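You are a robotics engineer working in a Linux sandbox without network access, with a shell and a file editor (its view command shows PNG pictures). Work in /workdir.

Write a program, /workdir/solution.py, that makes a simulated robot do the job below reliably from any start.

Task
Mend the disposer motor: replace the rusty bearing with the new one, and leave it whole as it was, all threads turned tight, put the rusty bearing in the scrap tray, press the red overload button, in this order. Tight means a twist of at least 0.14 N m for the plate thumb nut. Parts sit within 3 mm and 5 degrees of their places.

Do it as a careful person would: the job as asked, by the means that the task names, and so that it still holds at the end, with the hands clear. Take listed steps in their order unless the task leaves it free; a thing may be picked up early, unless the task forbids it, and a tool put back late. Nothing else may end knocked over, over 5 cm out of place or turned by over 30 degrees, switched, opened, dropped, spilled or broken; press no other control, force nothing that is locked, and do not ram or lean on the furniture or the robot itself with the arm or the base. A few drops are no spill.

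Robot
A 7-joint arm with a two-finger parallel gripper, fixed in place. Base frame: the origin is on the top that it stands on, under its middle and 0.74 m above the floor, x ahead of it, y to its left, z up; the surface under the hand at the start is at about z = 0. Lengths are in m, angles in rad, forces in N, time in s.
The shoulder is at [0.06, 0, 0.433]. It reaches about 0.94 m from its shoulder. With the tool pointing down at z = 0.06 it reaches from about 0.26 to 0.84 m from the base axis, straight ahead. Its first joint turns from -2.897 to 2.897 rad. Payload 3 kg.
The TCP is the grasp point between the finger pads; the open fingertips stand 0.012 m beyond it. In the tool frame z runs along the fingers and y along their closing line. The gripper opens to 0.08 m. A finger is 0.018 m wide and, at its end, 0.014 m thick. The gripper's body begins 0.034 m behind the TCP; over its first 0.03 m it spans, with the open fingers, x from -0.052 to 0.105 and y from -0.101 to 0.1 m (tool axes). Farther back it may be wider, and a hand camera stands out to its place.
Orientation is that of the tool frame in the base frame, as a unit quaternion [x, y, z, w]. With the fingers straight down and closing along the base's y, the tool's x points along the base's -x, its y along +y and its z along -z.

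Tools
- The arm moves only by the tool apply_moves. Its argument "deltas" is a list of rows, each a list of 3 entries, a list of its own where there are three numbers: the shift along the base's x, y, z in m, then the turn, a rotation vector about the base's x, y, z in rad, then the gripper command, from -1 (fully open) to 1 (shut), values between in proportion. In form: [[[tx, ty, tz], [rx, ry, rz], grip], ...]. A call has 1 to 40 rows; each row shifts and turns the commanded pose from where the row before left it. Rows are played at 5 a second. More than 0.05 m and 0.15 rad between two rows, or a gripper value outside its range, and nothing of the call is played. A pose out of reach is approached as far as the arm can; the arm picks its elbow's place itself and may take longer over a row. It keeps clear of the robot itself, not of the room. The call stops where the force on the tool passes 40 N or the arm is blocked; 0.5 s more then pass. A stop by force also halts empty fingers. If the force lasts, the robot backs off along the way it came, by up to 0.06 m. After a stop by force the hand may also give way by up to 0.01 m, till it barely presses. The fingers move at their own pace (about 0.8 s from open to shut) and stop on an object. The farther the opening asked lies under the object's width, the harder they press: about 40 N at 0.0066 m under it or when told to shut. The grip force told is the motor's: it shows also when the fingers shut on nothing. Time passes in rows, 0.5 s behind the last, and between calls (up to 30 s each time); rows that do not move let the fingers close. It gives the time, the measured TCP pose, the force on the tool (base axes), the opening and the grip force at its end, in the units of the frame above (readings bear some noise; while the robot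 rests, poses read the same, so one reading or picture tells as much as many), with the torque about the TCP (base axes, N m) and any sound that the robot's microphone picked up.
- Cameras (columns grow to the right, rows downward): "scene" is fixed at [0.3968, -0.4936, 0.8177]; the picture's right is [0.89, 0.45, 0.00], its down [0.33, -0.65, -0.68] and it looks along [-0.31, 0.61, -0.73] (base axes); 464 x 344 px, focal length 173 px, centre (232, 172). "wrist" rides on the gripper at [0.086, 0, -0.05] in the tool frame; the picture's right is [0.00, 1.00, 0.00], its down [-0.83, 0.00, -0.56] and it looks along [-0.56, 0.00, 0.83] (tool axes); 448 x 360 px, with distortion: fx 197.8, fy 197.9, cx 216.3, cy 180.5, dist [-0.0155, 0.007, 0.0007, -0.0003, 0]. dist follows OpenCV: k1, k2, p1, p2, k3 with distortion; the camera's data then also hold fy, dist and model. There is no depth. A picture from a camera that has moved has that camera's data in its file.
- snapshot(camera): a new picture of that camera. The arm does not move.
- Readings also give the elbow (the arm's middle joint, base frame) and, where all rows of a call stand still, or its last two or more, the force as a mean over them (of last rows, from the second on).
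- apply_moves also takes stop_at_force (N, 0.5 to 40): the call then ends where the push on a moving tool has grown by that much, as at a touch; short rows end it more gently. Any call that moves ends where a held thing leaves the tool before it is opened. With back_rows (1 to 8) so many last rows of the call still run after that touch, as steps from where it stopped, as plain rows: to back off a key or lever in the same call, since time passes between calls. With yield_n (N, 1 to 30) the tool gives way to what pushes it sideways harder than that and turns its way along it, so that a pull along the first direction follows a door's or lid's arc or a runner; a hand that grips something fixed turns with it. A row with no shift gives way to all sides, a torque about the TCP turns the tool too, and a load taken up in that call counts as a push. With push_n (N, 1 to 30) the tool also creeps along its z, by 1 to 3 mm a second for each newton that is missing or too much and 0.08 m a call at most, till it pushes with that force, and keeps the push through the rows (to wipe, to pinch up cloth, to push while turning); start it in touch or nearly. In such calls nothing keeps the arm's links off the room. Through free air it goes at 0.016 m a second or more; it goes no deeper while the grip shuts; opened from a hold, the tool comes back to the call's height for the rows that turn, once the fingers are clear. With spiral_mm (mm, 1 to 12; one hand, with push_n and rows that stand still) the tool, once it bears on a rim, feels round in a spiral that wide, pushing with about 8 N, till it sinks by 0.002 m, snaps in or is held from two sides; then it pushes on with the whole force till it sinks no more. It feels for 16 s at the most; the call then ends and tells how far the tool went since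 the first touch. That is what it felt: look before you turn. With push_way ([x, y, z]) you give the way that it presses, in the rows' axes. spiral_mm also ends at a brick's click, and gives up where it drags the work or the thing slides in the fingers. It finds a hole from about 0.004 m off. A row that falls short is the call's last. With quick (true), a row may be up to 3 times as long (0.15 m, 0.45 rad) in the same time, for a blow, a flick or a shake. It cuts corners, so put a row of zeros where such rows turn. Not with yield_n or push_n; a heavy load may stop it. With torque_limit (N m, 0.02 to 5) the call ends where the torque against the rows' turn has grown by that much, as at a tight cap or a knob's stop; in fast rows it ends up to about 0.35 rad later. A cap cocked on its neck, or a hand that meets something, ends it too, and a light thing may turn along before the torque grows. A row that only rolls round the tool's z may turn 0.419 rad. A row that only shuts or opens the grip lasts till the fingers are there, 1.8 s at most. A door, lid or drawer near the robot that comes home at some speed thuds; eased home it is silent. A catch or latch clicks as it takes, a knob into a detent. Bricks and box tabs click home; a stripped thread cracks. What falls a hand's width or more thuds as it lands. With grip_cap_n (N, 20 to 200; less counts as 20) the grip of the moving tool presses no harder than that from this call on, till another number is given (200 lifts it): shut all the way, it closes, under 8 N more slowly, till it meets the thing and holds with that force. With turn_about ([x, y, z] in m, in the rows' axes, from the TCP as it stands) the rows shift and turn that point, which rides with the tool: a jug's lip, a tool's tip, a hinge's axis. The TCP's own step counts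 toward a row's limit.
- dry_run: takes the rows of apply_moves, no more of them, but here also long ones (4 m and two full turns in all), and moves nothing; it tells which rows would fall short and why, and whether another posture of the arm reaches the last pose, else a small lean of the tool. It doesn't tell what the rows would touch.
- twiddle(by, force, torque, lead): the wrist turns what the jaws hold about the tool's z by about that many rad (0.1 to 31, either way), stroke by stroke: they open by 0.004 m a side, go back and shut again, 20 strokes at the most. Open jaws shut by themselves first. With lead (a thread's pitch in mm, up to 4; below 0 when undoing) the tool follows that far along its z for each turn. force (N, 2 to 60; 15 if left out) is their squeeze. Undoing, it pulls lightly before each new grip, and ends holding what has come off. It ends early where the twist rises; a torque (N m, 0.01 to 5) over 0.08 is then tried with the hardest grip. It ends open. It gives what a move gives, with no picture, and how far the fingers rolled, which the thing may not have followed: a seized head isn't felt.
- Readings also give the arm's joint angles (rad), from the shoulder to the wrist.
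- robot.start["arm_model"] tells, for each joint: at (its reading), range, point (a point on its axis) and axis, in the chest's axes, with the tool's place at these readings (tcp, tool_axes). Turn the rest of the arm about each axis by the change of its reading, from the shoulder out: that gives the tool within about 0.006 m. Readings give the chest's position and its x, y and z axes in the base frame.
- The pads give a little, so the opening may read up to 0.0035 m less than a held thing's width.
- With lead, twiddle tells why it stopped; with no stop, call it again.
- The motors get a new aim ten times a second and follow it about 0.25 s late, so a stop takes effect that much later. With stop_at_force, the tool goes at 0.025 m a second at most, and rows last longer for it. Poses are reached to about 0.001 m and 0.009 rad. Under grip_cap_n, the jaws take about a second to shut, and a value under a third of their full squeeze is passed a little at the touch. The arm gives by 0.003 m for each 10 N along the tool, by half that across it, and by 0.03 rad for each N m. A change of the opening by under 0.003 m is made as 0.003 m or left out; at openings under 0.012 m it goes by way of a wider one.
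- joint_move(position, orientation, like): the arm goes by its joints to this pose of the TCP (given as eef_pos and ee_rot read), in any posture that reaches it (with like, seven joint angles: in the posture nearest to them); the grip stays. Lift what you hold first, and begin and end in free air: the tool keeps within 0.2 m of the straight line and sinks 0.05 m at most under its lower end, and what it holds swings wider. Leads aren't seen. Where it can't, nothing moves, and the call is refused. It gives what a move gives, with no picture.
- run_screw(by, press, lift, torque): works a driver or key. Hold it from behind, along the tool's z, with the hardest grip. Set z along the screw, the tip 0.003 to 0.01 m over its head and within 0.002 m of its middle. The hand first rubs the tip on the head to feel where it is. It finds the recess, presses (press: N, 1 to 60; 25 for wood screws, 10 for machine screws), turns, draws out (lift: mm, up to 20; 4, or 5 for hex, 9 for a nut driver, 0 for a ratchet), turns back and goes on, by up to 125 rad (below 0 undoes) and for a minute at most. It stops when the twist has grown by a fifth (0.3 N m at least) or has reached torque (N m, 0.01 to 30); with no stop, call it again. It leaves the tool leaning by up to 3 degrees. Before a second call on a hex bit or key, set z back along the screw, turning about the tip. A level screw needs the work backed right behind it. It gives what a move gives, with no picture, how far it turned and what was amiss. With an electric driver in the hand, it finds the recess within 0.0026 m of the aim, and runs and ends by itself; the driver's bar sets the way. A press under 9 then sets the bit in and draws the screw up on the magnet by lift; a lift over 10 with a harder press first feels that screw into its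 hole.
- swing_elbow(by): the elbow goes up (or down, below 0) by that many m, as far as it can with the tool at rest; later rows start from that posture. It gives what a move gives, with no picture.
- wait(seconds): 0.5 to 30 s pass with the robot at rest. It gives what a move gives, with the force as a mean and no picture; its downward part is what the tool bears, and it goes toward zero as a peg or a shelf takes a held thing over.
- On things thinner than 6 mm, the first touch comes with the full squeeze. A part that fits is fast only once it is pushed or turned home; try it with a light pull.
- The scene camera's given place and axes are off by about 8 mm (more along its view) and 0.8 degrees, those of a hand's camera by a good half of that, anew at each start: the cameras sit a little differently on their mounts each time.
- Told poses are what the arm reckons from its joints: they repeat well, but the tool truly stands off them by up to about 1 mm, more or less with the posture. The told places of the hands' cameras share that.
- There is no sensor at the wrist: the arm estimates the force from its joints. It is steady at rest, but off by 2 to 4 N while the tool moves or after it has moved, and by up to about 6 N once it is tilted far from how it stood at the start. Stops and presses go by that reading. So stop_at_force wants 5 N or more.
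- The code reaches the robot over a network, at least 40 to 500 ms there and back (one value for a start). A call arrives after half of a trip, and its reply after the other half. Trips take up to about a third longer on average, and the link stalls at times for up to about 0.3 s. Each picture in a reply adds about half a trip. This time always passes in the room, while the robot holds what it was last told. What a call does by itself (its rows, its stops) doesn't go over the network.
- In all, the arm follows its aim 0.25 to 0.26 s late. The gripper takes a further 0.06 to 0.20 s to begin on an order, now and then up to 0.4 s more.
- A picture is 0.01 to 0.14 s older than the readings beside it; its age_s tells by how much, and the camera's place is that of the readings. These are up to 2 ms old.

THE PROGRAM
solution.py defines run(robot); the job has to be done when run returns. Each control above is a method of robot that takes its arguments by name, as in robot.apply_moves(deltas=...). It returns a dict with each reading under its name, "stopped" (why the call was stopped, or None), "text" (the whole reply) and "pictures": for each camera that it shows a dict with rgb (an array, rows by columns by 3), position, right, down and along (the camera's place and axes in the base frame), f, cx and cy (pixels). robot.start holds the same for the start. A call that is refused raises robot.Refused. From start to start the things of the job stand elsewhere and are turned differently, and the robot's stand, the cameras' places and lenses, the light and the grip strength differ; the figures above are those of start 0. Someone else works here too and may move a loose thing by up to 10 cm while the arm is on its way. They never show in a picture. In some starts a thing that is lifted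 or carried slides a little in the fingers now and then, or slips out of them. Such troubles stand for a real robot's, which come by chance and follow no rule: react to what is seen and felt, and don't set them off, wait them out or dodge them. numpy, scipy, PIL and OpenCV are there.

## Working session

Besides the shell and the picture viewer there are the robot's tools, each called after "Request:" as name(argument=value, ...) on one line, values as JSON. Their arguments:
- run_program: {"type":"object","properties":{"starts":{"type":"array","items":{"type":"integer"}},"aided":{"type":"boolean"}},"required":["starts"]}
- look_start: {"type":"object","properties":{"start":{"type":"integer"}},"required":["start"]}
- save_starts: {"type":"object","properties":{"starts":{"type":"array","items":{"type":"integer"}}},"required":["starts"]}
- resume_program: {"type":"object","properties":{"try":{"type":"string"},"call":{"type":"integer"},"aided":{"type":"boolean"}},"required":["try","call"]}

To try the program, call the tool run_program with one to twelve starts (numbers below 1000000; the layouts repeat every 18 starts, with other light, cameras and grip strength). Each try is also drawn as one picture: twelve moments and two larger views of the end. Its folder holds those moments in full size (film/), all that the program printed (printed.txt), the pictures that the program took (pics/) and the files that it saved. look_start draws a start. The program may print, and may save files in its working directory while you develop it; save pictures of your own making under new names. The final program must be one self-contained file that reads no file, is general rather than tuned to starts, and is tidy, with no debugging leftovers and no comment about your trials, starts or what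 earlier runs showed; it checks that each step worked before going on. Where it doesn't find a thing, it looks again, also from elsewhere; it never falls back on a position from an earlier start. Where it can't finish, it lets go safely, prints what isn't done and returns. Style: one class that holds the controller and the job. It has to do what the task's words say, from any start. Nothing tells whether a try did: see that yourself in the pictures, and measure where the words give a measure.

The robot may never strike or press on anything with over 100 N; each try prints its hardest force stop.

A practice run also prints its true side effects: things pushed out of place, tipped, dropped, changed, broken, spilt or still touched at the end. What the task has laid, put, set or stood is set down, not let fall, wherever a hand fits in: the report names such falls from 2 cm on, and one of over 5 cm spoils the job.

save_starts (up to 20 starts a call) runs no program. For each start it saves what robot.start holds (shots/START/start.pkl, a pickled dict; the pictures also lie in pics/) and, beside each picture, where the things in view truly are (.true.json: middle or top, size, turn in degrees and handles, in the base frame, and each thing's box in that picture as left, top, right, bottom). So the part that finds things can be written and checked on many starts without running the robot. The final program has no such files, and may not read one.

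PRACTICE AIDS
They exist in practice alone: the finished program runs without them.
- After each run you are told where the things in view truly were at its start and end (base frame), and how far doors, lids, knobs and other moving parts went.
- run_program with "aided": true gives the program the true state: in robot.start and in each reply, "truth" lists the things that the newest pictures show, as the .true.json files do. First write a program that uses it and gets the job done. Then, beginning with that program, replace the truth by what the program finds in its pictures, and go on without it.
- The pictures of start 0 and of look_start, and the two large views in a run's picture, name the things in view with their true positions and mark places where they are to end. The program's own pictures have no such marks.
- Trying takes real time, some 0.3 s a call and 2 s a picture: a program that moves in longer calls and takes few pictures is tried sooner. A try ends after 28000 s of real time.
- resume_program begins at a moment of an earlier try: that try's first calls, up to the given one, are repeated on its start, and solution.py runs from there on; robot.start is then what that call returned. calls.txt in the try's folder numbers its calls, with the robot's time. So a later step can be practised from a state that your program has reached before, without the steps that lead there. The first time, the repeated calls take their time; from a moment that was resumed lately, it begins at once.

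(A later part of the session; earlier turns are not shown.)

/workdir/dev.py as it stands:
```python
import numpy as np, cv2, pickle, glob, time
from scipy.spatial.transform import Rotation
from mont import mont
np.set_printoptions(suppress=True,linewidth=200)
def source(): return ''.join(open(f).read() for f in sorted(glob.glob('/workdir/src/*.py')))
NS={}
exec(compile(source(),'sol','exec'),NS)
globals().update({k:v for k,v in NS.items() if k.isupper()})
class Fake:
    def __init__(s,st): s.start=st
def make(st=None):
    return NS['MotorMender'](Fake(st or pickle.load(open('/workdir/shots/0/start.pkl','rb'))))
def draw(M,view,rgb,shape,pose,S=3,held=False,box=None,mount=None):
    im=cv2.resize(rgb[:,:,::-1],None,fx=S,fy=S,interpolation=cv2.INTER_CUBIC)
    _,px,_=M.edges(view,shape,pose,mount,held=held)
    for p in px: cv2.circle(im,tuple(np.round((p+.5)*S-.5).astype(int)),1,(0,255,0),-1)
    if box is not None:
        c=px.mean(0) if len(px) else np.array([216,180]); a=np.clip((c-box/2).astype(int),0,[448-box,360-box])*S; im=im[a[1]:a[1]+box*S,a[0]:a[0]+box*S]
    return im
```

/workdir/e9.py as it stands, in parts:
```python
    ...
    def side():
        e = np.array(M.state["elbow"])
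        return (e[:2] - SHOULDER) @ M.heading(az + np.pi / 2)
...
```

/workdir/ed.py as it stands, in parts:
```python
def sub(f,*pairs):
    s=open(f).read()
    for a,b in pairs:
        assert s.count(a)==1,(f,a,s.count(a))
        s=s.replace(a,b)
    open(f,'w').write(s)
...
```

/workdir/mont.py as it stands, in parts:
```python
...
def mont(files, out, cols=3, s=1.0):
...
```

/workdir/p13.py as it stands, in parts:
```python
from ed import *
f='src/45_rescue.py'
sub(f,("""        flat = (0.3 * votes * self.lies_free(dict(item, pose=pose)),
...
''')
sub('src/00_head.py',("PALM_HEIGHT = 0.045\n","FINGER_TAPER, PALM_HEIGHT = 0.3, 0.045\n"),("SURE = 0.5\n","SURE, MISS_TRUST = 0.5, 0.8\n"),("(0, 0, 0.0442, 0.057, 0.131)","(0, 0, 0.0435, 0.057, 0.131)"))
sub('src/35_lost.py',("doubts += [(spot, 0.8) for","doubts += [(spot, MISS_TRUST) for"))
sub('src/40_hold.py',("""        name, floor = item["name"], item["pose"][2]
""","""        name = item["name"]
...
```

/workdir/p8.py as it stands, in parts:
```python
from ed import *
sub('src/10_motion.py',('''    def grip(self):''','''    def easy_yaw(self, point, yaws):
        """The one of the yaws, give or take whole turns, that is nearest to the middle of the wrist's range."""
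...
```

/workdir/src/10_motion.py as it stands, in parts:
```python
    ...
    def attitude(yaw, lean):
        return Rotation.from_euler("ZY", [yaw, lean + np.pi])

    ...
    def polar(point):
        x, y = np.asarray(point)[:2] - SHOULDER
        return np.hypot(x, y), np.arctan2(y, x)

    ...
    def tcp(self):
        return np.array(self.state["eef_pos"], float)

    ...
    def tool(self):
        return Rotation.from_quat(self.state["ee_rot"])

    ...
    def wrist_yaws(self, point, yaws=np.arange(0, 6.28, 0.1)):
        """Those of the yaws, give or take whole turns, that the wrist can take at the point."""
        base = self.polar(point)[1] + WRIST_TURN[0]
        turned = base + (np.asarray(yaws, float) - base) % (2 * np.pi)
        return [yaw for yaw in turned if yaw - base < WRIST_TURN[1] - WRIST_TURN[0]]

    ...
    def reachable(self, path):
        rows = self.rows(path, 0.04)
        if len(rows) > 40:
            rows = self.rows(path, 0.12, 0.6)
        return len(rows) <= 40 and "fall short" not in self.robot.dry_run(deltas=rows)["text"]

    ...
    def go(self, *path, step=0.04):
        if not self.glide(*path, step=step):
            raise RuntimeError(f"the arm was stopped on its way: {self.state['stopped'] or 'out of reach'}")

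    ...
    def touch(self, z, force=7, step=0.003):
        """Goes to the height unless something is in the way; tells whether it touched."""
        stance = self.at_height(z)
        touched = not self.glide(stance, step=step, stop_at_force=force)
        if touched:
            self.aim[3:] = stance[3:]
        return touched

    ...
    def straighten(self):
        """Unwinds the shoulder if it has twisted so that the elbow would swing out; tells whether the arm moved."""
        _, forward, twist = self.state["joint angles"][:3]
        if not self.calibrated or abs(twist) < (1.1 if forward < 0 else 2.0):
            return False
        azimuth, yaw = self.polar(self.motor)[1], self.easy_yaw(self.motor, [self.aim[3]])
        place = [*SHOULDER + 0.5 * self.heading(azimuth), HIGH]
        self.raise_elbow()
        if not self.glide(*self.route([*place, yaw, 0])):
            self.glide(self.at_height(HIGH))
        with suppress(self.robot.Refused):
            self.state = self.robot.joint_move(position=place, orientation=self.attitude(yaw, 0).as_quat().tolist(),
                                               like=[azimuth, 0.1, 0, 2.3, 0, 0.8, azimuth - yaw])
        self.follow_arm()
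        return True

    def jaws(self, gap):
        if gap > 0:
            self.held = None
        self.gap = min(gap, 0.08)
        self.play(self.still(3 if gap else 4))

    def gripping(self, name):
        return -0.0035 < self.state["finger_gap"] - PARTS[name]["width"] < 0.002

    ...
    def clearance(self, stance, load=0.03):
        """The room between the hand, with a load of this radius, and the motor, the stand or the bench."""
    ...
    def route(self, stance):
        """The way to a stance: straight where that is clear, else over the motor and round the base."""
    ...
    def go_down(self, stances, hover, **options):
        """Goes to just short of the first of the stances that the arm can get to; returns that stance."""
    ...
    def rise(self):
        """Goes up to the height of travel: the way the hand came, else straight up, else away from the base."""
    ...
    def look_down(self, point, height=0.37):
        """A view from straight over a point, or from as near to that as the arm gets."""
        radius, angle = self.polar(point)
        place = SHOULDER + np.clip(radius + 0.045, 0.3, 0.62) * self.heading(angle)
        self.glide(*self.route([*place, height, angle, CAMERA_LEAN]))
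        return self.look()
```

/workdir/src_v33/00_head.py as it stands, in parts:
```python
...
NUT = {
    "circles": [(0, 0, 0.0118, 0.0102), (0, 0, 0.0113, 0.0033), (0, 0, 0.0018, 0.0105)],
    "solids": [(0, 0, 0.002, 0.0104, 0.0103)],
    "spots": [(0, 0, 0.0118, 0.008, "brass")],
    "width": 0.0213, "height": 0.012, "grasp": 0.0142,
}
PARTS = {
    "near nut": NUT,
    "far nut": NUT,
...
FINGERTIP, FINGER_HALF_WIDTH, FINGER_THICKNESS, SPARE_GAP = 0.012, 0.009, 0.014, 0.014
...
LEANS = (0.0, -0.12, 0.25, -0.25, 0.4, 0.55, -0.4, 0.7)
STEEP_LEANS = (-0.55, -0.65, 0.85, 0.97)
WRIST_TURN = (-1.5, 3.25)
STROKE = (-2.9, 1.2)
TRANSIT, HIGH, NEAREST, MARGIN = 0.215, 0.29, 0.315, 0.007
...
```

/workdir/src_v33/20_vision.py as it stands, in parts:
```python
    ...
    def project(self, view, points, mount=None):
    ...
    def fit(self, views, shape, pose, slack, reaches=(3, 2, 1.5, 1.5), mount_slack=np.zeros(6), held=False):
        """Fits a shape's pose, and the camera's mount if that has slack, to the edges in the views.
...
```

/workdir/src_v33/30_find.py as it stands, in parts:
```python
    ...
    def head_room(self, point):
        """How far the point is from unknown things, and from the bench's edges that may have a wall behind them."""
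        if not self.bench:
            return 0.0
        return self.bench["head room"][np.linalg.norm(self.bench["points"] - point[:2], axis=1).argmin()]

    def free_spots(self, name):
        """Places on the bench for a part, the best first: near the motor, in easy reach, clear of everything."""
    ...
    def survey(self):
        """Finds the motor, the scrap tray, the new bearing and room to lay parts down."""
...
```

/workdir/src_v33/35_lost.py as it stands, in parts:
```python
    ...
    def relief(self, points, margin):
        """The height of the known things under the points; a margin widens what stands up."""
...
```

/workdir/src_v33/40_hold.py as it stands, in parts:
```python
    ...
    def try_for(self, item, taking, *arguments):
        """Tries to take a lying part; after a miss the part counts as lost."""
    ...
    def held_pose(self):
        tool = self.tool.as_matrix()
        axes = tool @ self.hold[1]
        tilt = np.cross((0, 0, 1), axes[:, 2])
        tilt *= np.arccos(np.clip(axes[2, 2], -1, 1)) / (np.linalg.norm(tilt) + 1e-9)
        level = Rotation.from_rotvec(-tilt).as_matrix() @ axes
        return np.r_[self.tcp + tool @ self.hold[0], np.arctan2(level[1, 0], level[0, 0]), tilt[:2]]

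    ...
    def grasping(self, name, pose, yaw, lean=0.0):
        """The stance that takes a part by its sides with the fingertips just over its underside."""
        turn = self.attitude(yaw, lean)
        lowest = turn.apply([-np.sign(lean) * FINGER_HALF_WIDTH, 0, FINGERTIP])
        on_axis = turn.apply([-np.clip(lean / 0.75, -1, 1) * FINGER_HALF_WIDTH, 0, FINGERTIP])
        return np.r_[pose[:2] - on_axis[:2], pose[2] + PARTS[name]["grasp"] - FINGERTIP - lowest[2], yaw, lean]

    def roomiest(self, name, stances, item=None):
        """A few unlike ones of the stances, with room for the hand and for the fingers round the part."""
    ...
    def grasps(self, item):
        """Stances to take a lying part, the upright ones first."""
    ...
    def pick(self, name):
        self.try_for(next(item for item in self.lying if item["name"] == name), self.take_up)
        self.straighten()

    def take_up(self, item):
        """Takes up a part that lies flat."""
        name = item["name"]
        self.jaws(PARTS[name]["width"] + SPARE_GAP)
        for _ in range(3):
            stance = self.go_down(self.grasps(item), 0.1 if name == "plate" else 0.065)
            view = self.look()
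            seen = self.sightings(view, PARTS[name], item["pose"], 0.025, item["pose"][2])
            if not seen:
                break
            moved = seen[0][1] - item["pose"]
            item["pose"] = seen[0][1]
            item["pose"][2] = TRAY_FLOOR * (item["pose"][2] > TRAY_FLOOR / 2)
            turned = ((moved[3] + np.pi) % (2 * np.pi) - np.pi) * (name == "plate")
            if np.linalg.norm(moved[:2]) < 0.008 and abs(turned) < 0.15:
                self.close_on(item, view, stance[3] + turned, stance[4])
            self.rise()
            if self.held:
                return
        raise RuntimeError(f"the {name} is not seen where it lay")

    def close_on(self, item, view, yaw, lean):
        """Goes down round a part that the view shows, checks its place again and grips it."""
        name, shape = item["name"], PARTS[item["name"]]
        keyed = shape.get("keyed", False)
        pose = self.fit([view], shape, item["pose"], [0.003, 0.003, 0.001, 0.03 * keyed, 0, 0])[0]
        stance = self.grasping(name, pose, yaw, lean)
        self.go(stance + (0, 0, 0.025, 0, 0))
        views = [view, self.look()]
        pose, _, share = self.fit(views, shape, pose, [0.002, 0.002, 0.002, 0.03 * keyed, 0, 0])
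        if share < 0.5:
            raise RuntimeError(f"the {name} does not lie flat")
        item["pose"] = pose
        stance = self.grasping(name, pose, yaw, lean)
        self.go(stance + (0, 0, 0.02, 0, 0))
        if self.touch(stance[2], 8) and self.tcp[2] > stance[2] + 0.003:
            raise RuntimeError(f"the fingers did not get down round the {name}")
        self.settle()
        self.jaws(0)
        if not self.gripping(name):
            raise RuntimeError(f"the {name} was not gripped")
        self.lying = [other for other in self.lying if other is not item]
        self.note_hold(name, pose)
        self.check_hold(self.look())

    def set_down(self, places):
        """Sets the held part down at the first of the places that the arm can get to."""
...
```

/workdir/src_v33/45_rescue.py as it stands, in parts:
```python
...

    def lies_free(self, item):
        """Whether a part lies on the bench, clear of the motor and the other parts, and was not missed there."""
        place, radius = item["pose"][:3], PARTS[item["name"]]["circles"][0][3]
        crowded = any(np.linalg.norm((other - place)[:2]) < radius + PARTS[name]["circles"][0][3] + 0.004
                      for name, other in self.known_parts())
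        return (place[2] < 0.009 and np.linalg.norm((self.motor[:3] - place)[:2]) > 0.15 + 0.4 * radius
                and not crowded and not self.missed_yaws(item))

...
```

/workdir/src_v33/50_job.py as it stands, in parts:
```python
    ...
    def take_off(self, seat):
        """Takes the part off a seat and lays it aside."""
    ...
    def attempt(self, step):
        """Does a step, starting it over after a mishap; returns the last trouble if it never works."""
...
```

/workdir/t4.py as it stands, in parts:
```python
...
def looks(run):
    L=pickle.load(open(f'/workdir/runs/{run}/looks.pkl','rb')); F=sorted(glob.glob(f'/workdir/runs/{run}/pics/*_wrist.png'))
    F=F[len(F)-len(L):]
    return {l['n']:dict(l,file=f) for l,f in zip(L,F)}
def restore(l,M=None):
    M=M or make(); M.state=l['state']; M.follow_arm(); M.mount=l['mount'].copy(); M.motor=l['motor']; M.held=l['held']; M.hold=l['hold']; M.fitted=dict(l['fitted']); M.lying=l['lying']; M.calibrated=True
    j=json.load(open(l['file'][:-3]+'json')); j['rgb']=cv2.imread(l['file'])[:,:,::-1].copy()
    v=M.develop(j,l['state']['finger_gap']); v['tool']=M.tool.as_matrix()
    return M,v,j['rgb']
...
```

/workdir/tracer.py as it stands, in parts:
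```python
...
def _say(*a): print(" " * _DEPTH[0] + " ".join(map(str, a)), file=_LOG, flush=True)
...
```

```bash
cd /workdir && sed -i "s|F=sorted(glob.glob(f'/workdir/runs/{run}/pics/\*_wrist.png'))|F=sorted(glob.glob(f'/workdir/runs/{run}/pics/*_wrist.png'),key=lambda f:int(f.split('/')[-1].split('_')[0]))|" t4.py && cat > t40.py <<'EOF'
from t4 import *
L=looks('035_start71'); ims=[]
def crop(im,c,box=90,S=4):
    a=np.clip((np.array(c)-box/2).astype(int),0,[448-box,360-box]); return cv2.resize(im[a[1]:a[1]+box,a[0]:a[0]+box,::-1],None,fx=S,fy=S,interpolation=cv2.INTER_CUBIC)
ns=sorted(L)
good=[n for n in ns if L[n]['held']=='near nut'][-1]
for n in (good,939,1084):
    M,v,rgb=restore(L[n]); p=M.held_pose(); c=M.project(v,p[:3]+(0,0,.006))
    ims+= [crop(rgb,c)]
for n in (good,939,1084):
    M,v,rgb=restore(L[n]); p=M.held_pose()
    ims+=[draw(M,v,rgb,NUT,p,S=4,held=True,box=90)]
mont(ims,'/tmp/m.png',3)
EOF
python3 t40.py
```

```text
(no output)
```

View /tmp/m.png

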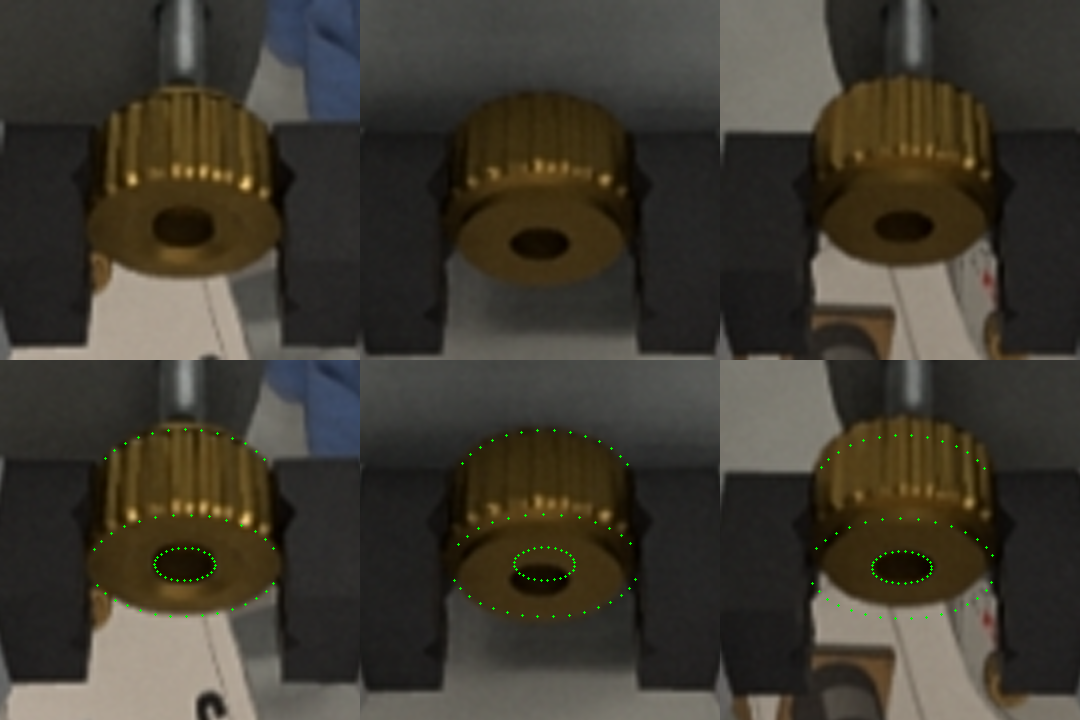

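```bash
cd /workdir && for f in runs/*/log.txt; do a=$(grep -cE "thumb nut', \[[-0-9., ]*0\.006\], [-0-9.]*, 180\)" $f); b=$(grep -cE "thumb nut', \[[-0-9., ]*0\.16\], [-0-9.]*, 1[78][0-9]\)" $f); c=$(grep -cE "thumb nut', \[[-0-9., ]*0\.16[1-9]\], [-0-9.]*, 1[78][0-9]\)" $f); if [ $a -gt 0 ]; then echo "$f bench:$a seated:$b above:$c drops:$(grep -c 'R drop.*nut' $f) end: $(tail -1 $(dirname $f)/printed.txt | cut -c1-60)"; fi; done
```

```text
runs/023_start7/log.txt bench:254 seated:0 above:0 drops:2 end: near stud None; rec None; far stud None; rec None; plate Non
runs/027_start5/log.txt bench:71 seated:0 above:0 drops:1 end: EXC Enough()
runs/033_start55/log.txt bench:6 seated:0 above:0 drops:0 end: The motor is mended, the rusty bearing is scrapped and the b
runs/035_start58/log.txt bench:149 seated:0 above:0 drops:1 end: EXC Enough()
runs/035_start71/log.txt bench:27 seated:0 above:0 drops:2 end: EXC Enough()
```

```bash
cd /workdir && python3 - <<'EOF'
import glob,re,collections
C=collections.Counter(); N=0; S=collections.Counter()
for f in sorted(glob.glob('runs/*/log.txt')):
    T=open(f).read()
    if 'press_button' not in T and T.count('> put_on')<3: continue
    N+=1
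    k=0
    for m in re.finditer(r'the held thing left the tool[^\n]*\n(?:[^\n]*\n){0,2}?[^\n]*RuntimeError\(.the ([a-z ]+) slipped',T):
        if 'R drop' in T[max(0,m.start()-700):m.end()]: continue
        C[m[1]]+=1; k+=1
    S[k]+=1
print(N,C,S)
EOF
n=$(grep -n "not gripped on its seat" runs/033_start55/log.txt | head -1 | cut -d: -f1); sed -n "$((n-42)),$((n))p" runs/033_start55/log.txt | sed -E "s/\('(disposer motor|otor end plate|rusty bearing|new bearing|jam scrap|erload button|verload button|e bearing tray|scrap tray)[^)]*\)//g" | cut -c1-170
```

```text
81 Counter({'nut': 8, 'near nut': 5, 'new bearing': 4, 'collar': 4, 'far nut': 4, 'plate': 3, 'rusty bearing': 2}) Counter({0: 62, 1: 9, 2: 9, 3: 1})
   #457 apply t=782 n=2  p=[0.5494 -0.1300 0.0139] f=[-0.2,-0.9,0.0] tz=-0.33 gap=0.0348 j=[-0.8,0.9,0.4,2.1,-1.1,0.4,-0.6]
   #458 apply t=783 n=2  p=[0.5505 -0.1296 0.0139] f=[-0.3,-0.6,-0.6] tz=-0.39 gap=0.0348 j=[-0.8,0.9,0.4,2.1,-1.1,0.4,-0.6]
   #459 apply t=785 n=4  p=[0.5504 -0.1295 0.0139] f=[-0.2,-0.7,-0.6] tz=-0.38 gap=0.0205 j=[-0.8,0.9,0.4,2.1,-1.1,0.4,-0.6]
   #460 snap    ('late thumb nut', [0.551, -0.128, 0.006], -75.0, 180) ('late thumb nut', [0.476, -0.143, 0.006], -118.0)    
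   fit (view460) d= [0.1, 0.8, 0.1, 0.0, -0.5, -0.2] 0.41
   fit (view460) d= [0.2, 0.2, -0.6, 0.0, -61.1, 27.8] 0.50
   < check_hold True [-6.9  0.  16.9] [-0.063  0.007]
  #461 apply t=788 n=12  p=[0.5493 -0.1268 0.2142] f=[0.7,0.5,-1.0] tz=-0.39 gap=0.0205 j=[-1.2,0.4,0.9,2.3,-0.6,0.6,-0.9]
 #462 apply t=791 n=12  p=[0.3911 0.0687 0.2144] f=[1.7,0.5,0.6] tz=-0.30 gap=0.0205 j=[-1.9,0.3,1.9,2.9,-0.6,0.4,-0.8]
 #463 snap    ('late thumb nut', [0.391, 0.07, 0.207], -54.0, 180)    
 fit (view463) d= [-0.2, 0.1, -0.8, -0.2, 0.0, 0.0] 0.76
 fit (view463) d= [0.2, 0.3, 0.0, 0.0, -0.3, 0.1] 0.55
 < check_hold True [-7.2 -0.1 16.9] [-0.063  0.007]
 #464 apply t=793 n=3  p=[0.3904 0.0610 0.1901] f=[0.3,-0.6,2.5] tz=-0.15 gap=0.0205 j=[-1.6,0.1,1.6,2.9,-0.4,0.2,-1.1]
 #465 snap    ('late thumb nut', [0.391, 0.063, 0.183], -54.0, 176)    
 fit (view465) d= [0.2, 0.0, -0.6, -3.5, 0.0, 0.0] 0.70
 fit (view465) d= [-0.1, 0.3, 0.0, 0.0, -0.0, 0.1] 0.57
 < check_hold True [-7.4  0.  16.9] [-0.063  0.007]
 #466 apply t=794 n=2  p=[0.3904 0.0607 0.1869] f=[1.0,-0.2,2.3] tz=-0.12 gap=0.0205 j=[-1.5,0.1,1.5,2.9,-0.3,0.2,-1.1]
 #467 apply t=795 n=2  p=[0.3912 0.0610 0.1879] f=[0.8,-0.3,2.4] tz=-0.16 gap=0.0205 j=[-1.5,0.1,1.5,2.9,-0.3,0.2,-1.1]
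 #468 apply t=796 n=2  p=[0.3912 0.0610 0.1871] f=[0.7,-0.7,2.5] tz=-0.18 gap=0.0205 j=[-1.5,0.1,1.5,2.9,-0.3,0.2,-1.1]
 #469 apply t=797 n=2  p=[0.3900 0.0606 0.1867] f=[1.2,-0.4,2.3] tz=-0.19 gap=0.0205 j=[-1.5,0.1,1.5,2.9,-0.3,0.2,-1.1]
 > thread_on near stud
  #470 apply t=799 n=9 {'stop_at_force': 6} p=[0.3900 0.0611 0.1787] f=[1.0,-0.3,0.8] tz=-0.28 gap=0.0205 j=[-1.2,0.1,1.2,2.9,-0.3,0.2,-1.1] stopped in row 5: the force o
 > tighten near stud
  #471 apply t=800 n=3  p=[0.3899 0.0611 0.1787] f=[0.9,-0.4,1.1] tz=-0.27 gap=0.0295 j=[-1.2,0.1,1.2,2.9,-0.3,0.2,-1.1]
  #472 apply t=802 n=7  p=[0.3900 0.0606 0.1791] f=[0.7,-0.2,-0.8] tz=-0.15 gap=0.0295 j=[-1.4,0.4,1.3,2.8,-1.0,0.4,-2.4]
  #473 apply t=803 n=2  p=[0.3900 0.0613 0.1743] f=[-0.2,-0.1,-1.3] tz=-0.23 gap=0.0295 j=[-1.3,0.4,1.3,2.8,-1.0,0.5,-2.4]
  #474 apply t=805 n=4  p=[0.3878 0.0648 0.1742] f=[-5.6,10.7,1.5] tz=-0.21 gap=0.0053 j=[-1.3,0.4,1.3,2.8,-1.0,0.5,-2.4]
  > doubt near stud
   #475 apply t=807 n=3  p=[0.3878 0.0649 0.1742] f=[0.4,-0.4,-0.5] tz=-0.24 gap=0.0352 j=[-1.3,0.4,1.3,2.8,-1.0,0.5,-2.4]
   #476 apply t=808 n=3  p=[0.3899 0.0612 0.2148] f=[-0.4,1.3,0.5] tz=0.08 gap=0.0352 j=[-1.7,0.5,1.7,2.8,-0.9,0.6,-2.5]
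   > seated near stud near nut
    #477 apply t=812 n=14  p=[0.3915 0.0690 0.2151] f=[0.0,0.6,0.9] tz=-0.05 gap=0.0352 j=[-2.0,0.2,2.1,2.9,-0.5,0.4,-0.9]
    #478 snap    ('late thumb nut', [0.41, 0.048, 0.164], 13.0, 90)    
    fit (view478) d= [-0.7, -2.1, -0.2, -2.5, 0.0, 0.0] 0.26
    sightings view478 ((0.657,[0.4582 0.0593 -0.0010 -0.0764 0.0000 0.0000]))
    #479 apply t=813 n=2  p=[0.3892 0.0644 0.2151] f=[1.4,0.3,1.2] tz=-0.32 gap=0.0352 j=[-2.0,0.2,2.0,2.9,-0.5,0.4,-0.9]
    #480 snap    ('late thumb nut', [0.41, 0.048, 0.164], 13.0, 90)    
    fit (view480) d= [-0.1, -0.1, -1.1, 1.1, 0.0, 0.0] 0.67
    fit (view480) d= [-0.1, -0.1, -1.6, 0.0, 0.0, 0.0] 0.28
   < seated False
   !! doubt RuntimeError('the near nut was not gripped on its seat')
```

```bash
cd /workdir && cat > t41.py <<'EOF'
from t4 import *
import re
# all close views of nuts (upside-down or not) with their true place
out=[]
for d in sorted(glob.glob('runs/0[23]*_start*')):
    run=d[5:]
    try: T=open(d+'/log.txt').read(); L=looks(run)
    except Exception: continue
    for m in re.finditer(r'> close_on \{name:(near|far) nut,pose:\[([^]]*)\].*? view(\d+) ',T):
        n=int(m[3]); p=np.array(m[2].split(),float)
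        if n not in L or not L[n].get('truth'): continue
        t=min((t for t in L[n]['truth'] if 'nut' in t['name']),key=lambda t:np.linalg.norm(np.array(t['centre'])[:2]-p[:2]),default=None)
        if not t or np.linalg.norm(np.array(t['centre'])[:2]-p[:2])>.006: continue
        nx=[k for k in sorted(L) if k>=n][:3]
        out.append((run,nx,p,t.get('tilt') or 0))
pickle.dump(out,open('/tmp/nuts.pkl','wb'))
print(len(out)); print([(o[0],o[1],o[3]) for o in out if o[3]])
EOF
python3 t41.py
```

```text
63
[('033_start55', [451, 453, 460], 180), ('035_start71', [866, 868, 872], 180), ('035_start71', [955, 957, 963], 180), ('035_start71', [1030, 1032, 1036], 180)]
```

```bash
cd /workdir && cat > t42.py <<'EOF'
from t4 import *
O=pickle.load(open('/tmp/nuts.pkl','rb'))
UP=dict(circles=[(0,0,0.012,0.0088),(0,0,0.012,0.0031),(0,0,0.0004,0.0105)],solids=[(0,0,0.0006,0.0095,0.0103),(0,0,0.0095,0.0117,0.0086)])
ims=[]
def crop(im,c,box=60,S=6):
    a=np.clip((np.array(c)-box/2).astype(int),0,[448-box,360-box]); return cv2.resize(im[a[1]:a[1]+box,a[0]:a[0]+box,::-1],None,fx=S,fy=S,interpolation=cv2.INTER_CUBIC)
sel=[o for o in O if o[3]][:2]+[o for o in O if o[0]=='035_start71' and not o[3]][:1]
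for run,nx,p,tilt in sel:
    L=looks(run); V=[restore(L[n]) for n in nx[:2]]; M=V[1][0]
    sh=UP if tilt else NUT
    q,_,s=M.fit([v[1] for v in V],sh,p,[.002,.002,.002,0,0,0]); print(run,s,q)
    ims+=[crop(V[1][2],M.project(V[1][1],q[:3]+(0,0,.006))),draw(M,V[1][1],V[1][2],sh,q,S=6,box=60)]
mont(ims[0::2]+ims[1::2],'/tmp/m.png',3)
EOF
python3 t42.py
```

```text
033_start55 0.8094954490661621 [ 0.55032105 -0.12922972  0.00022066  0.          0.          0.        ]
035_start71 0.7813323140144348 [ 0.56429371 -0.05392159  0.00052338  0.          0.          0.        ]
035_start71 0.8448163270950317 [ 0.63167458 -0.02961417  0.00056408  0.          0.          0.        ]
```

View /tmp/m.png

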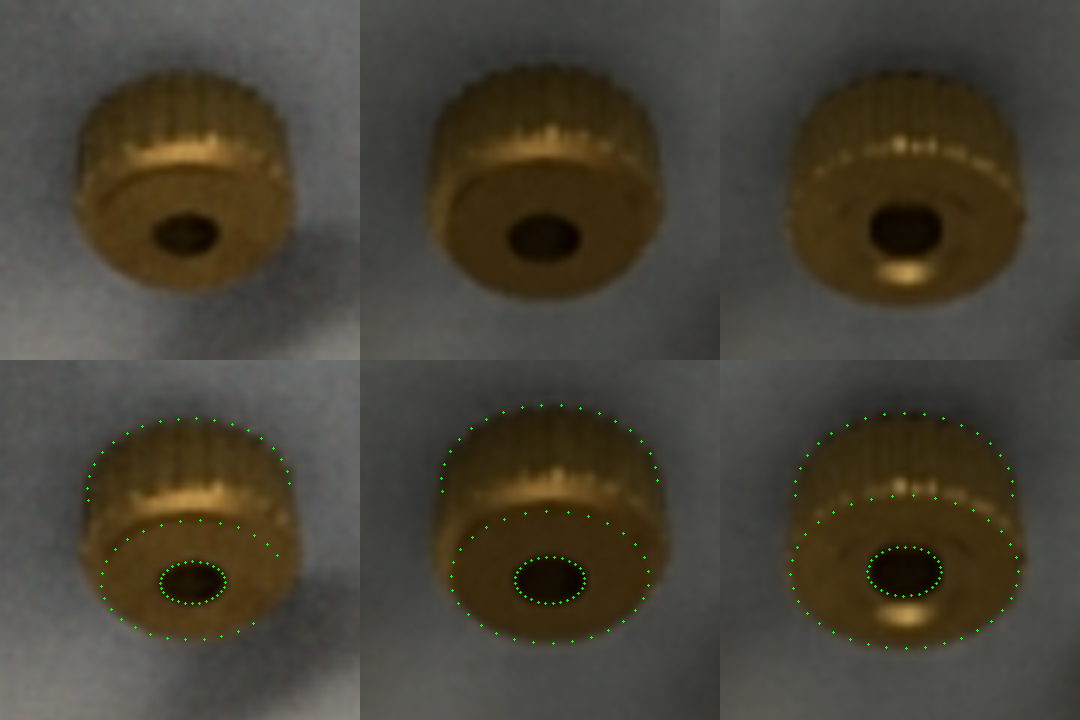

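```bash
cd /workdir && cat > t43.py <<'EOF'
from t4 import *
O=pickle.load(open('/tmp/nuts.pkl','rb'))
C=[]
for run,nx,p,tilt in O:
    L=looks(run); V=[restore(L[n]) for n in nx[:2]]
    if V[1][0].tcp[2]>.07: continue
    C.append((run,tilt,V[1][0],[v[1] for v in V],p))
def up(r,h,zb,rb): return dict(circles=[(0,0,0.012,r),(0,0,0.012,h),(0,0,zb,rb)],solids=[(0,0,zb+.0002,0.0095,rb-.0002),(0,0,0.0095,0.0117,r-.0002)])
S=np.array([M.fit(V,NUT,p,[.002,.002,.002,0,0,0])[2] for _,_,M,V,p in C]); T=np.array([bool(c[1]) for c in C])
print('NUT upright',np.sort(S[~T])[:8].round(2),np.median(S[~T]),'upside',S[T].round(2))
for par in ((.0088,.0031,.0004,.0105),(.009,.0031,.0004,.0105),(.009,.003,.0008,.0105),(.0089,.003,.0012,.0105)):
    U=np.array([M.fit(V,up(*par),p,[.002,.002,.002,0,0,0])[2] for _,_,M,V,p in C]); D=U-S
    print(par,'upside',U[T].round(2),D[T].round(2),'upright worst',np.sort(D[~T])[::-1][:6].round(2),np.median(D[~T]).round(2))
EOF
python3 t43.py
```

```text
NUT upright [0.78 0.78 0.79 0.8  0.81 0.81 0.81 0.81] 0.8380695581436157 upside [0.53 0.49 0.5  0.48]
(0.0088, 0.0031, 0.0004, 0.0105) upside [0.81 0.78 0.81 0.78] [0.28 0.29 0.31 0.3 ] upright worst [-0.28 -0.28 -0.3  -0.3  -0.3  -0.3 ] -0.35
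(0.009, 0.0031, 0.0004, 0.0105) upside [0.84 0.84 0.83 0.79] [0.32 0.35 0.34 0.32] upright worst [-0.25 -0.26 -0.26 -0.26 -0.27 -0.28] -0.32
(0.009, 0.003, 0.0008, 0.0105) upside [0.83 0.84 0.82 0.82] [0.31 0.35 0.33 0.34] upright worst [-0.23 -0.24 -0.25 -0.25 -0.26 -0.26] -0.29
(0.0089, 0.003, 0.0012, 0.0105) upside [0.84 0.85 0.81 0.82] [0.31 0.36 0.32 0.34] upright worst [-0.25 -0.25 -0.25 -0.26 -0.26 -0.27] -0.31
```

```bash
cd /workdir && python3 - <<'EOF'
from ed import *
sub('src/00_head.py',
('''PARTS = {
    "near nut"''','''UPTURNED_NUT = {
    "circles": [(0, 0, 0.012, 0.0089), (0, 0, 0.012, 0.0031), (0, 0, 0.0008, 0.0105)],
    "solids": [(0, 0, 0.001, 0.0095, 0.0103), (0, 0, 0.0095, 0.0117, 0.0087)],
}
PARTS = {
    "near nut"'''),
('STEEP_LEANS = (-0.55, -0.65, 0.85, 0.97)\n','STEEP_LEANS = (-0.55, -0.65, 0.85, 0.97)\nROLLING_LEANS = (0.8, -0.5)\n'))
sub('src/10_motion.py',
('''        """Unwinds the shoulder if it has twisted so that the elbow would swing out; tells whether the arm moved."""
        _, forward, twist = self.state["joint angles"][:3]
        if not self.calibrated or abs(twist) < (1.1 if forward < 0 else 2.0):
''','''        """Unwinds the arm if the shoulder or the forearm has twisted far round; tells whether the arm moved."""
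        _, forward, shoulder, _, forearm = self.state["joint angles"][:5]
        if not self.calibrated or (abs(shoulder) < (1.1 if forward < 0 else 2.0) and abs(forearm) < 1.7):
'''))
sub('src/40_hold.py',
('''        self.jaws(PARTS[name]["width"] + SPARE_GAP)
        for _ in range(3):
            stance = self.go_down(self.grasps(item)''','''        for _ in range(4):
            self.jaws(PARTS[name]["width"] + SPARE_GAP)
            stance = self.go_down(self.grasps(item)'''),
('''        """Goes down round a part that the view shows, checks its place again and grips it."""''',
 '''        """Goes down round a part that the view shows and checks it again; grips it, or turns it right side up."""'''),
('''        pose, _, share = self.fit(views, shape, pose, [0.002, 0.002, 0.002, 0.03 * keyed, 0, 0])
        if share < 0.5:
''','''        slack = [0.002, 0.002, 0.002, 0.03 * keyed, 0, 0]
        pose, _, share = self.fit(views, shape, pose, slack)
        if shape is NUT:
            upturned, _, better = self.fit(views, UPTURNED_NUT, pose, slack)
            if better > max(share + 0.1, 0.5):
                item["pose"] = upturned
                self.turn_over(item)
                return
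        if share < 0.5:
'''))
sub('src/45_rescue.py',
('''    def lies_free(self, item):''','''    def rolled(self, stance, centre):
        """The stance that holds a gripped part's centre a little over this place, with the hand leant the other way."""
        offset = self.attitude(*stance[3:]).inv().apply(centre - stance[:3])
        turn = self.attitude(stance[3], ROLLING_LEANS[1])
        return np.r_[centre + (0, 0, 0.004) - turn.apply(offset), stance[3], ROLLING_LEANS[1]]

    def rolling_grasps(self, item, centre):
        """Stances to take a lying part from which the hand has room to lean right over to its other side."""
        def free(stance):
            points = self.attitude(*stance[3:]).apply(self.hand) + stance[:3]
            wrist = self.wrist(stance)
            return (self.clearance(stance) > MARGIN and (points[:, 2] > self.relief(points, 0.01) + 0.004).all()
                    and (self.head_room(wrist) > 0.08 or self.polar(wrist)[0] < NEAREST))

        middle = self.polar(centre)[1] + np.mean(WRIST_TURN)
        for yaw in sorted(self.wrist_yaws(centre, np.arange(0, 6.28, 0.2)), key=lambda yaw: abs(yaw - middle)):
            stance = self.grasping(item["name"], item["pose"], yaw, ROLLING_LEANS[0])
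            path = [stance, self.rolled(stance, centre)]
            if (all(map(free, path)) and self.roomiest(item["name"], [stance], item)
                    and self.reachable(self.route(stance) + path[1:])):
                yield stance

    def turn_over(self, item):
        """Rolls a nut that lies upside down onto its side, and with a second grip on to its other face."""
        centre, lift = item["pose"][:3] + (0, 0, NUT["height"] / 2), (0, 0, 0.01, 0, 0)
        self.rise()
        stance = self.go_down(self.rolling_grasps(item, centre), 0.02)
        for raised in (0, (NUT["width"] - NUT["height"]) / 2):
            self.touch(stance[2] + raised, 8)
            self.jaws(0)
            if not self.gripping(item["name"]):
                raise RuntimeError(f"the {item['name']} could not be turned over")
            self.go(self.aim + lift, self.rolled(stance, centre) + lift, step=0.005)
            self.touch(0.0)
            self.jaws(NUT["width"] + 0.008)
            self.go(self.aim + np.multiply(lift, 0.4), stance + lift)

    def lies_free(self, item):'''))
EOF
cat > e10.py <<'EOF'


def experiment(M):
    """Takes a nut off, turns it upside down, then has the job's own code fetch it, several times over."""
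    def tilt():
        M.look_down(M.lying[-1]["pose"], 0.25)
        t = [t for t in _LOOKS[-1]["truth"] if "nut" in t["name"] and t["centre"][2] < 0.1]
        return [(x["centre"], x.get("tilt")) for x in t]
    M.survey()
    print(M.attempt(lambda: M.take_off("near stud")))
    for k in range(3):
        def flip():
            item = M.lying[-1]
            M.jaws(NUT["width"] + SPARE_GAP)
            M.try_for(item, M.turn_over)
            M.rise()
        _say("R flip"); r = M.attempt(flip); a = tilt()
        def fetch():
            M.pick("near nut")
            spots = M.free_spots("near nut")
            M.set_down(np.r_[s, 0.0] for s in spots[2 * k + 1:] + spots)
        _say("R fetch"); r2 = M.attempt(fetch); print(r, a, r2, [x[1] for x in tilt()])
EOF
./build.sh dev e10.py; awk 'length>120{print FILENAME": "FNR}' src/*.py
```

```text
1810 solution.py
```

Request:
run_program(starts=[54,55,56,58,63,68], aided=true)

```text
start 54: the program ran to its end; ended at 1903 s after 1039 calls; force stops 0; side effects: none; picture: runs/036_start54/film.png
truly, at the start (base frame, m): jammed disposer motor middle [0.482, 0.182, 0.083], turned -43.0 degrees; new bearing middle [0.244, 0.137, 0.01], turned -11.0 degrees; motor end plate middle [0.482, 0.182, 0.16], turned -43.0 degrees; plate thumb nut middle [0.432, 0.228, 0.16], turned -43.0 degrees; plate thumb nut middle [0.533, 0.135, 0.16], turned -43.0 degrees; jam scrap top [0.708, 0.22, 0.004], turned 19.0 degrees; red overload button middle [0.469, 0.123, 0.153], slid to -0.0 (shut 0.0, open 0.004)
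truly, at the end (base frame, m): jammed disposer motor middle [0.477, 0.167, 0.083], turned -50.0 degrees; new bearing middle [0.244, 0.137, 0.01], turned -11.0 degrees; motor end plate middle [0.476, 0.167, 0.16], turned -50.0 degrees; plate thumb nut middle [0.403, -0.019, 0.006], turned 58.0 degrees; plate thumb nut middle [0.521, 0.114, 0.16], turned -29.0 degrees; jam scrap top [0.708, 0.22, 0.004], turned 19.0 degrees; red overload button middle [0.456, 0.111, 0.153], slid to -0.0 (shut 0.0, open 0.004); spare bearing tray middle [0.244, 0.137, 0.006], turned -11.0 degrees; scrap tray middle [0.708, 0.22, 0.011], turned 19.0 degrees
truly, parts that move: red overload button slides from 0 (shut) to 4 (open) mm: -0 at the start, -0 to -0 on the way, -0 at the end
None
the near nut could not be lifted [([0.528, -0.025, 0.01], 90)] the near nut could not be lifted [90]
None [] None [0]
None [([0.545, -0.066, 0.006], 180)] None [0]

start 55: the program ran to its end; ended at 630 s after 388 calls; force stops 0; side effects: none; picture: runs/036_start55/film.png
truly, at the start (base frame, m): jammed disposer motor middle [0.46, 0.064, 0.083], turned -6.0 degrees; new bearing middle [0.256, 0.088, 0.01], turned 1.0 degrees; motor end plate middle [0.46, 0.064, 0.16], turned -6.0 degrees; plate thumb nut middle [0.528, 0.057, 0.16], turned -6.0 degrees; jam scrap top [0.665, 0.113, 0.004], turned -21.0 degrees; red overload button middle [0.484, 0.009, 0.153], slid to -0.0 (shut 0.0, open 0.004); scrap tray middle [0.665, 0.113, 0.011], turned -21.0 degrees
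truly, at the end (base frame, m): jammed disposer motor middle [0.459, 0.064, 0.083], turned -6.0 degrees; new bearing middle [0.256, 0.088, 0.01], turned 1.0 degrees; motor end plate middle [0.459, 0.064, 0.16], turned -6.0 degrees; plate thumb nut middle [0.379, -0.138, 0.006], turned 62.0 degrees; jam scrap top [0.665, 0.113, 0.004], turned -21.0 degrees; red overload button middle [0.483, 0.009, 0.153], slid to -0.0 (shut 0.0, open 0.004); spare bearing tray middle [0.256, 0.088, 0.006], turned 1.0 degrees; scrap tray middle [0.665, 0.113, 0.011], turned -21.0 degrees
truly, parts that move: red overload button slides from 0 (shut) to 4 (open) mm: -0 at the start, -0 to -0 on the way, -0 at the end
None
None [([0.539, -0.128, 0.006], 180)] None [0]
None [([0.499, -0.145, 0.006], 180)] None [0]
None [([0.457, -0.153, 0.006], 180)] None [0]

start 56: the program ran to its end; ended at 2547 s after 1506 calls; force stops 1, the hardest at 40 N; side effects: none; picture: runs/036_start56/film.png
truly, at the start (base frame, m): jammed disposer motor middle [0.272, 0.494, 0.083], turned 55.0 degrees; new bearing middle [0.057, 0.248, 0.01], turned 36.0 degrees; motor end plate middle [0.272, 0.494, 0.16], turned 55.0 degrees; plate thumb nut middle [0.232, 0.438, 0.16], turned 55.0 degrees; plate thumb nut middle [0.312, 0.55, 0.16], turned 55.0 degrees; jam scrap top [0.371, 0.698, 0.004], turned 66.0 degrees
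truly, at the end (base frame, m): jammed disposer motor middle [0.272, 0.494, 0.083], turned 55.0 degrees; new bearing middle [0.057, 0.248, 0.01], turned 36.0 degrees; motor end plate middle [0.272, 0.494, 0.16], turned 55.0 degrees; plate thumb nut middle [0.435, 0.355, 0.006], turned -30.0 degrees; plate thumb nut middle [0.312, 0.55, 0.16], turned 55.0 degrees; jam scrap top [0.371, 0.698, 0.004], turned 66.0 degrees; red overload button middle [0.332, 0.488, 0.153], slid to -0.0 (shut 0.0, open 0.004); scrap tray middle [0.371, 0.698, 0.011], turned 66.0 degrees
truly, parts that move: red overload button slides from 0 (shut) to 4 (open) mm: -0 at the start, -0 to -0 on the way, -0 at the end
None
the hand finds no way down to the place [([0.432, 0.358, 0.006], 180)] the hand finds no way down to the place [180]
the near nut could not be lifted [([0.422, 0.348, 0.006], 180)] the hand finds no way down to the place [180]
the hand finds no way down to the place [([0.432, 0.357, 0.006], 180)] the hand finds no way down to the place [180]

start 58: the program ran to its end; ended at 1943 s after 1266 calls; force stops 3, the hardest at 40 N; side effects: none; picture: runs/036_start58/film.png
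truly, at the start (base frame, m): jammed disposer motor middle [0.183, 0.42, 0.083], turned 59.0 degrees; new bearing middle [-0.057, 0.262, 0.01], turned 17.0 degrees; motor end plate middle [0.183, 0.42, 0.16], turned 59.0 degrees; plate thumb nut middle [0.148, 0.361, 0.16], turned 59.0 degrees; plate thumb nut middle [0.219, 0.479, 0.16], turned 59.0 degrees; jam scrap top [0.348, 0.56, 0.004], turned 64.0 degrees; red overload button middle [0.243, 0.419, 0.153], slid to -0.0 (shut 0.0, open 0.004)
truly, at the end (base frame, m): jammed disposer motor middle [0.183, 0.42, 0.083], turned 59.0 degrees; new bearing middle [-0.057, 0.262, 0.01], turned 17.0 degrees; motor end plate middle [0.183, 0.42, 0.16], turned 59.0 degrees; plate thumb nut middle [0.464, 0.535, 0.006], turned -41.0 degrees; plate thumb nut middle [0.219, 0.479, 0.16], turned 59.0 degrees; jam scrap top [0.348, 0.56, 0.004], turned 64.0 degrees; red overload button middle [0.243, 0.419, 0.153], slid to -0.0 (shut 0.0, open 0.004); scrap tray middle [0.348, 0.56, 0.011], turned 64.0 degrees
truly, parts that move: red overload button slides from 0 (shut) to 4 (open) mm: -0 at the start, -0 to -0 on the way, -0 at the end
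None
the near nut could not be turned over [([0.333, 0.264, 0.006], 0)] None [0]
the arm was stopped on its way: stopped in row 1: the arm was blocked (forearm on something outside); the commanded pose is now the measured one [] None [0]
the near nut could not be turned over [([0.335, 0.271, 0.006], 0)] None [0]

start 63: the program ran to its end; ended at 513 s after 319 calls; force stops 0; side effects: none; picture: runs/036_start63/film.png
truly, at the start (base frame, m): jammed disposer motor middle [0.411, -0.142, 0.083], turned -64.0 degrees; new bearing middle [0.3, 0.056, 0.01], turned -16.0 degrees; motor end plate middle [0.411, -0.142, 0.16], turned -64.0 degrees; plate thumb nut middle [0.381, -0.08, 0.16], turned -64.0 degrees; plate thumb nut middle [0.442, -0.203, 0.16], turned -64.0 degrees; jam scrap top [0.627, -0.295, 0.004], turned -14.0 degrees; red overload button middle [0.378, -0.191, 0.153], slid to -0.0 (shut 0.0, open 0.004)
truly, at the end (base frame, m): jammed disposer motor middle [0.411, -0.142, 0.083], turned -64.0 degrees; new bearing middle [0.3, 0.056, 0.01], turned -16.0 degrees; motor end plate middle [0.411, -0.142, 0.16], turned -64.0 degrees; plate thumb nut middle [0.476, -0.382, 0.006], turned 5.0 degrees; plate thumb nut middle [0.442, -0.203, 0.16], turned -64.0 degrees; jam scrap top [0.627, -0.295, 0.004], turned -14.0 degrees; scrap tray middle [0.627, -0.295, 0.011], turned -14.0 degrees; disposer motor leaflet middle [0.818, -0.159, 0.133], turned -49.0 degrees
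truly, parts that move: red overload button slides from 0 (shut) to 4 (open) mm: -0 at the start, -0 to -0 on the way, -0 at the end
None
None [([0.394, -0.359, 0.006], 180)] None [0]
None [([0.363, -0.389, 0.006], 180)] None [0]
None [([0.402, -0.398, 0.006], 180)] None [0]

start 68: the program ran to its end; ended at 664 s after 380 calls; force stops 0; side effects: none; picture: runs/036_start68/film.png
truly, at the start (base frame, m): jammed disposer motor middle [0.516, 0.197, 0.083], turned 19.0 degrees; new bearing middle [0.191, 0.181, 0.01], turned 28.0 degrees; motor end plate middle [0.516, 0.197, 0.16], turned 19.0 degrees; plate thumb nut middle [0.451, 0.174, 0.16], turned 19.0 degrees; plate thumb nut middle [0.581, 0.22, 0.16], turned 19.0 degrees; jam scrap top [0.774, 0.2, 0.004], turned -38.0 degrees; red overload button middle [0.562, 0.158, 0.153], slid to -0.0 (shut 0.0, open 0.004)
truly, at the end (base frame, m): jammed disposer motor middle [0.516, 0.197, 0.083], turned 19.0 degrees; new bearing middle [0.191, 0.181, 0.01], turned 28.0 degrees; motor end plate middle [0.516, 0.197, 0.16], turned 19.0 degrees; plate thumb nut middle [0.716, 0.045, 0.006], turned 68.0 degrees; plate thumb nut middle [0.581, 0.22, 0.16], turned 19.0 degrees; jam scrap top [0.774, 0.2, 0.004], turned -38.0 degrees; red overload button middle [0.562, 0.158, 0.153], slid to -0.0 (shut 0.0, open 0.004); scrap tray middle [0.774, 0.2, 0.011], turned -38.0 degrees
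truly, parts that move: red overload button slides from 0 (shut) to 4 (open) mm: -0 at the start, -0 to -0 on the way, -0 at the end
None
None [] None [0]
None [([0.675, 0.051, 0.006], 180)] None [0]
None [([0.684, 0.011, 0.006], 180)] None [0]
```

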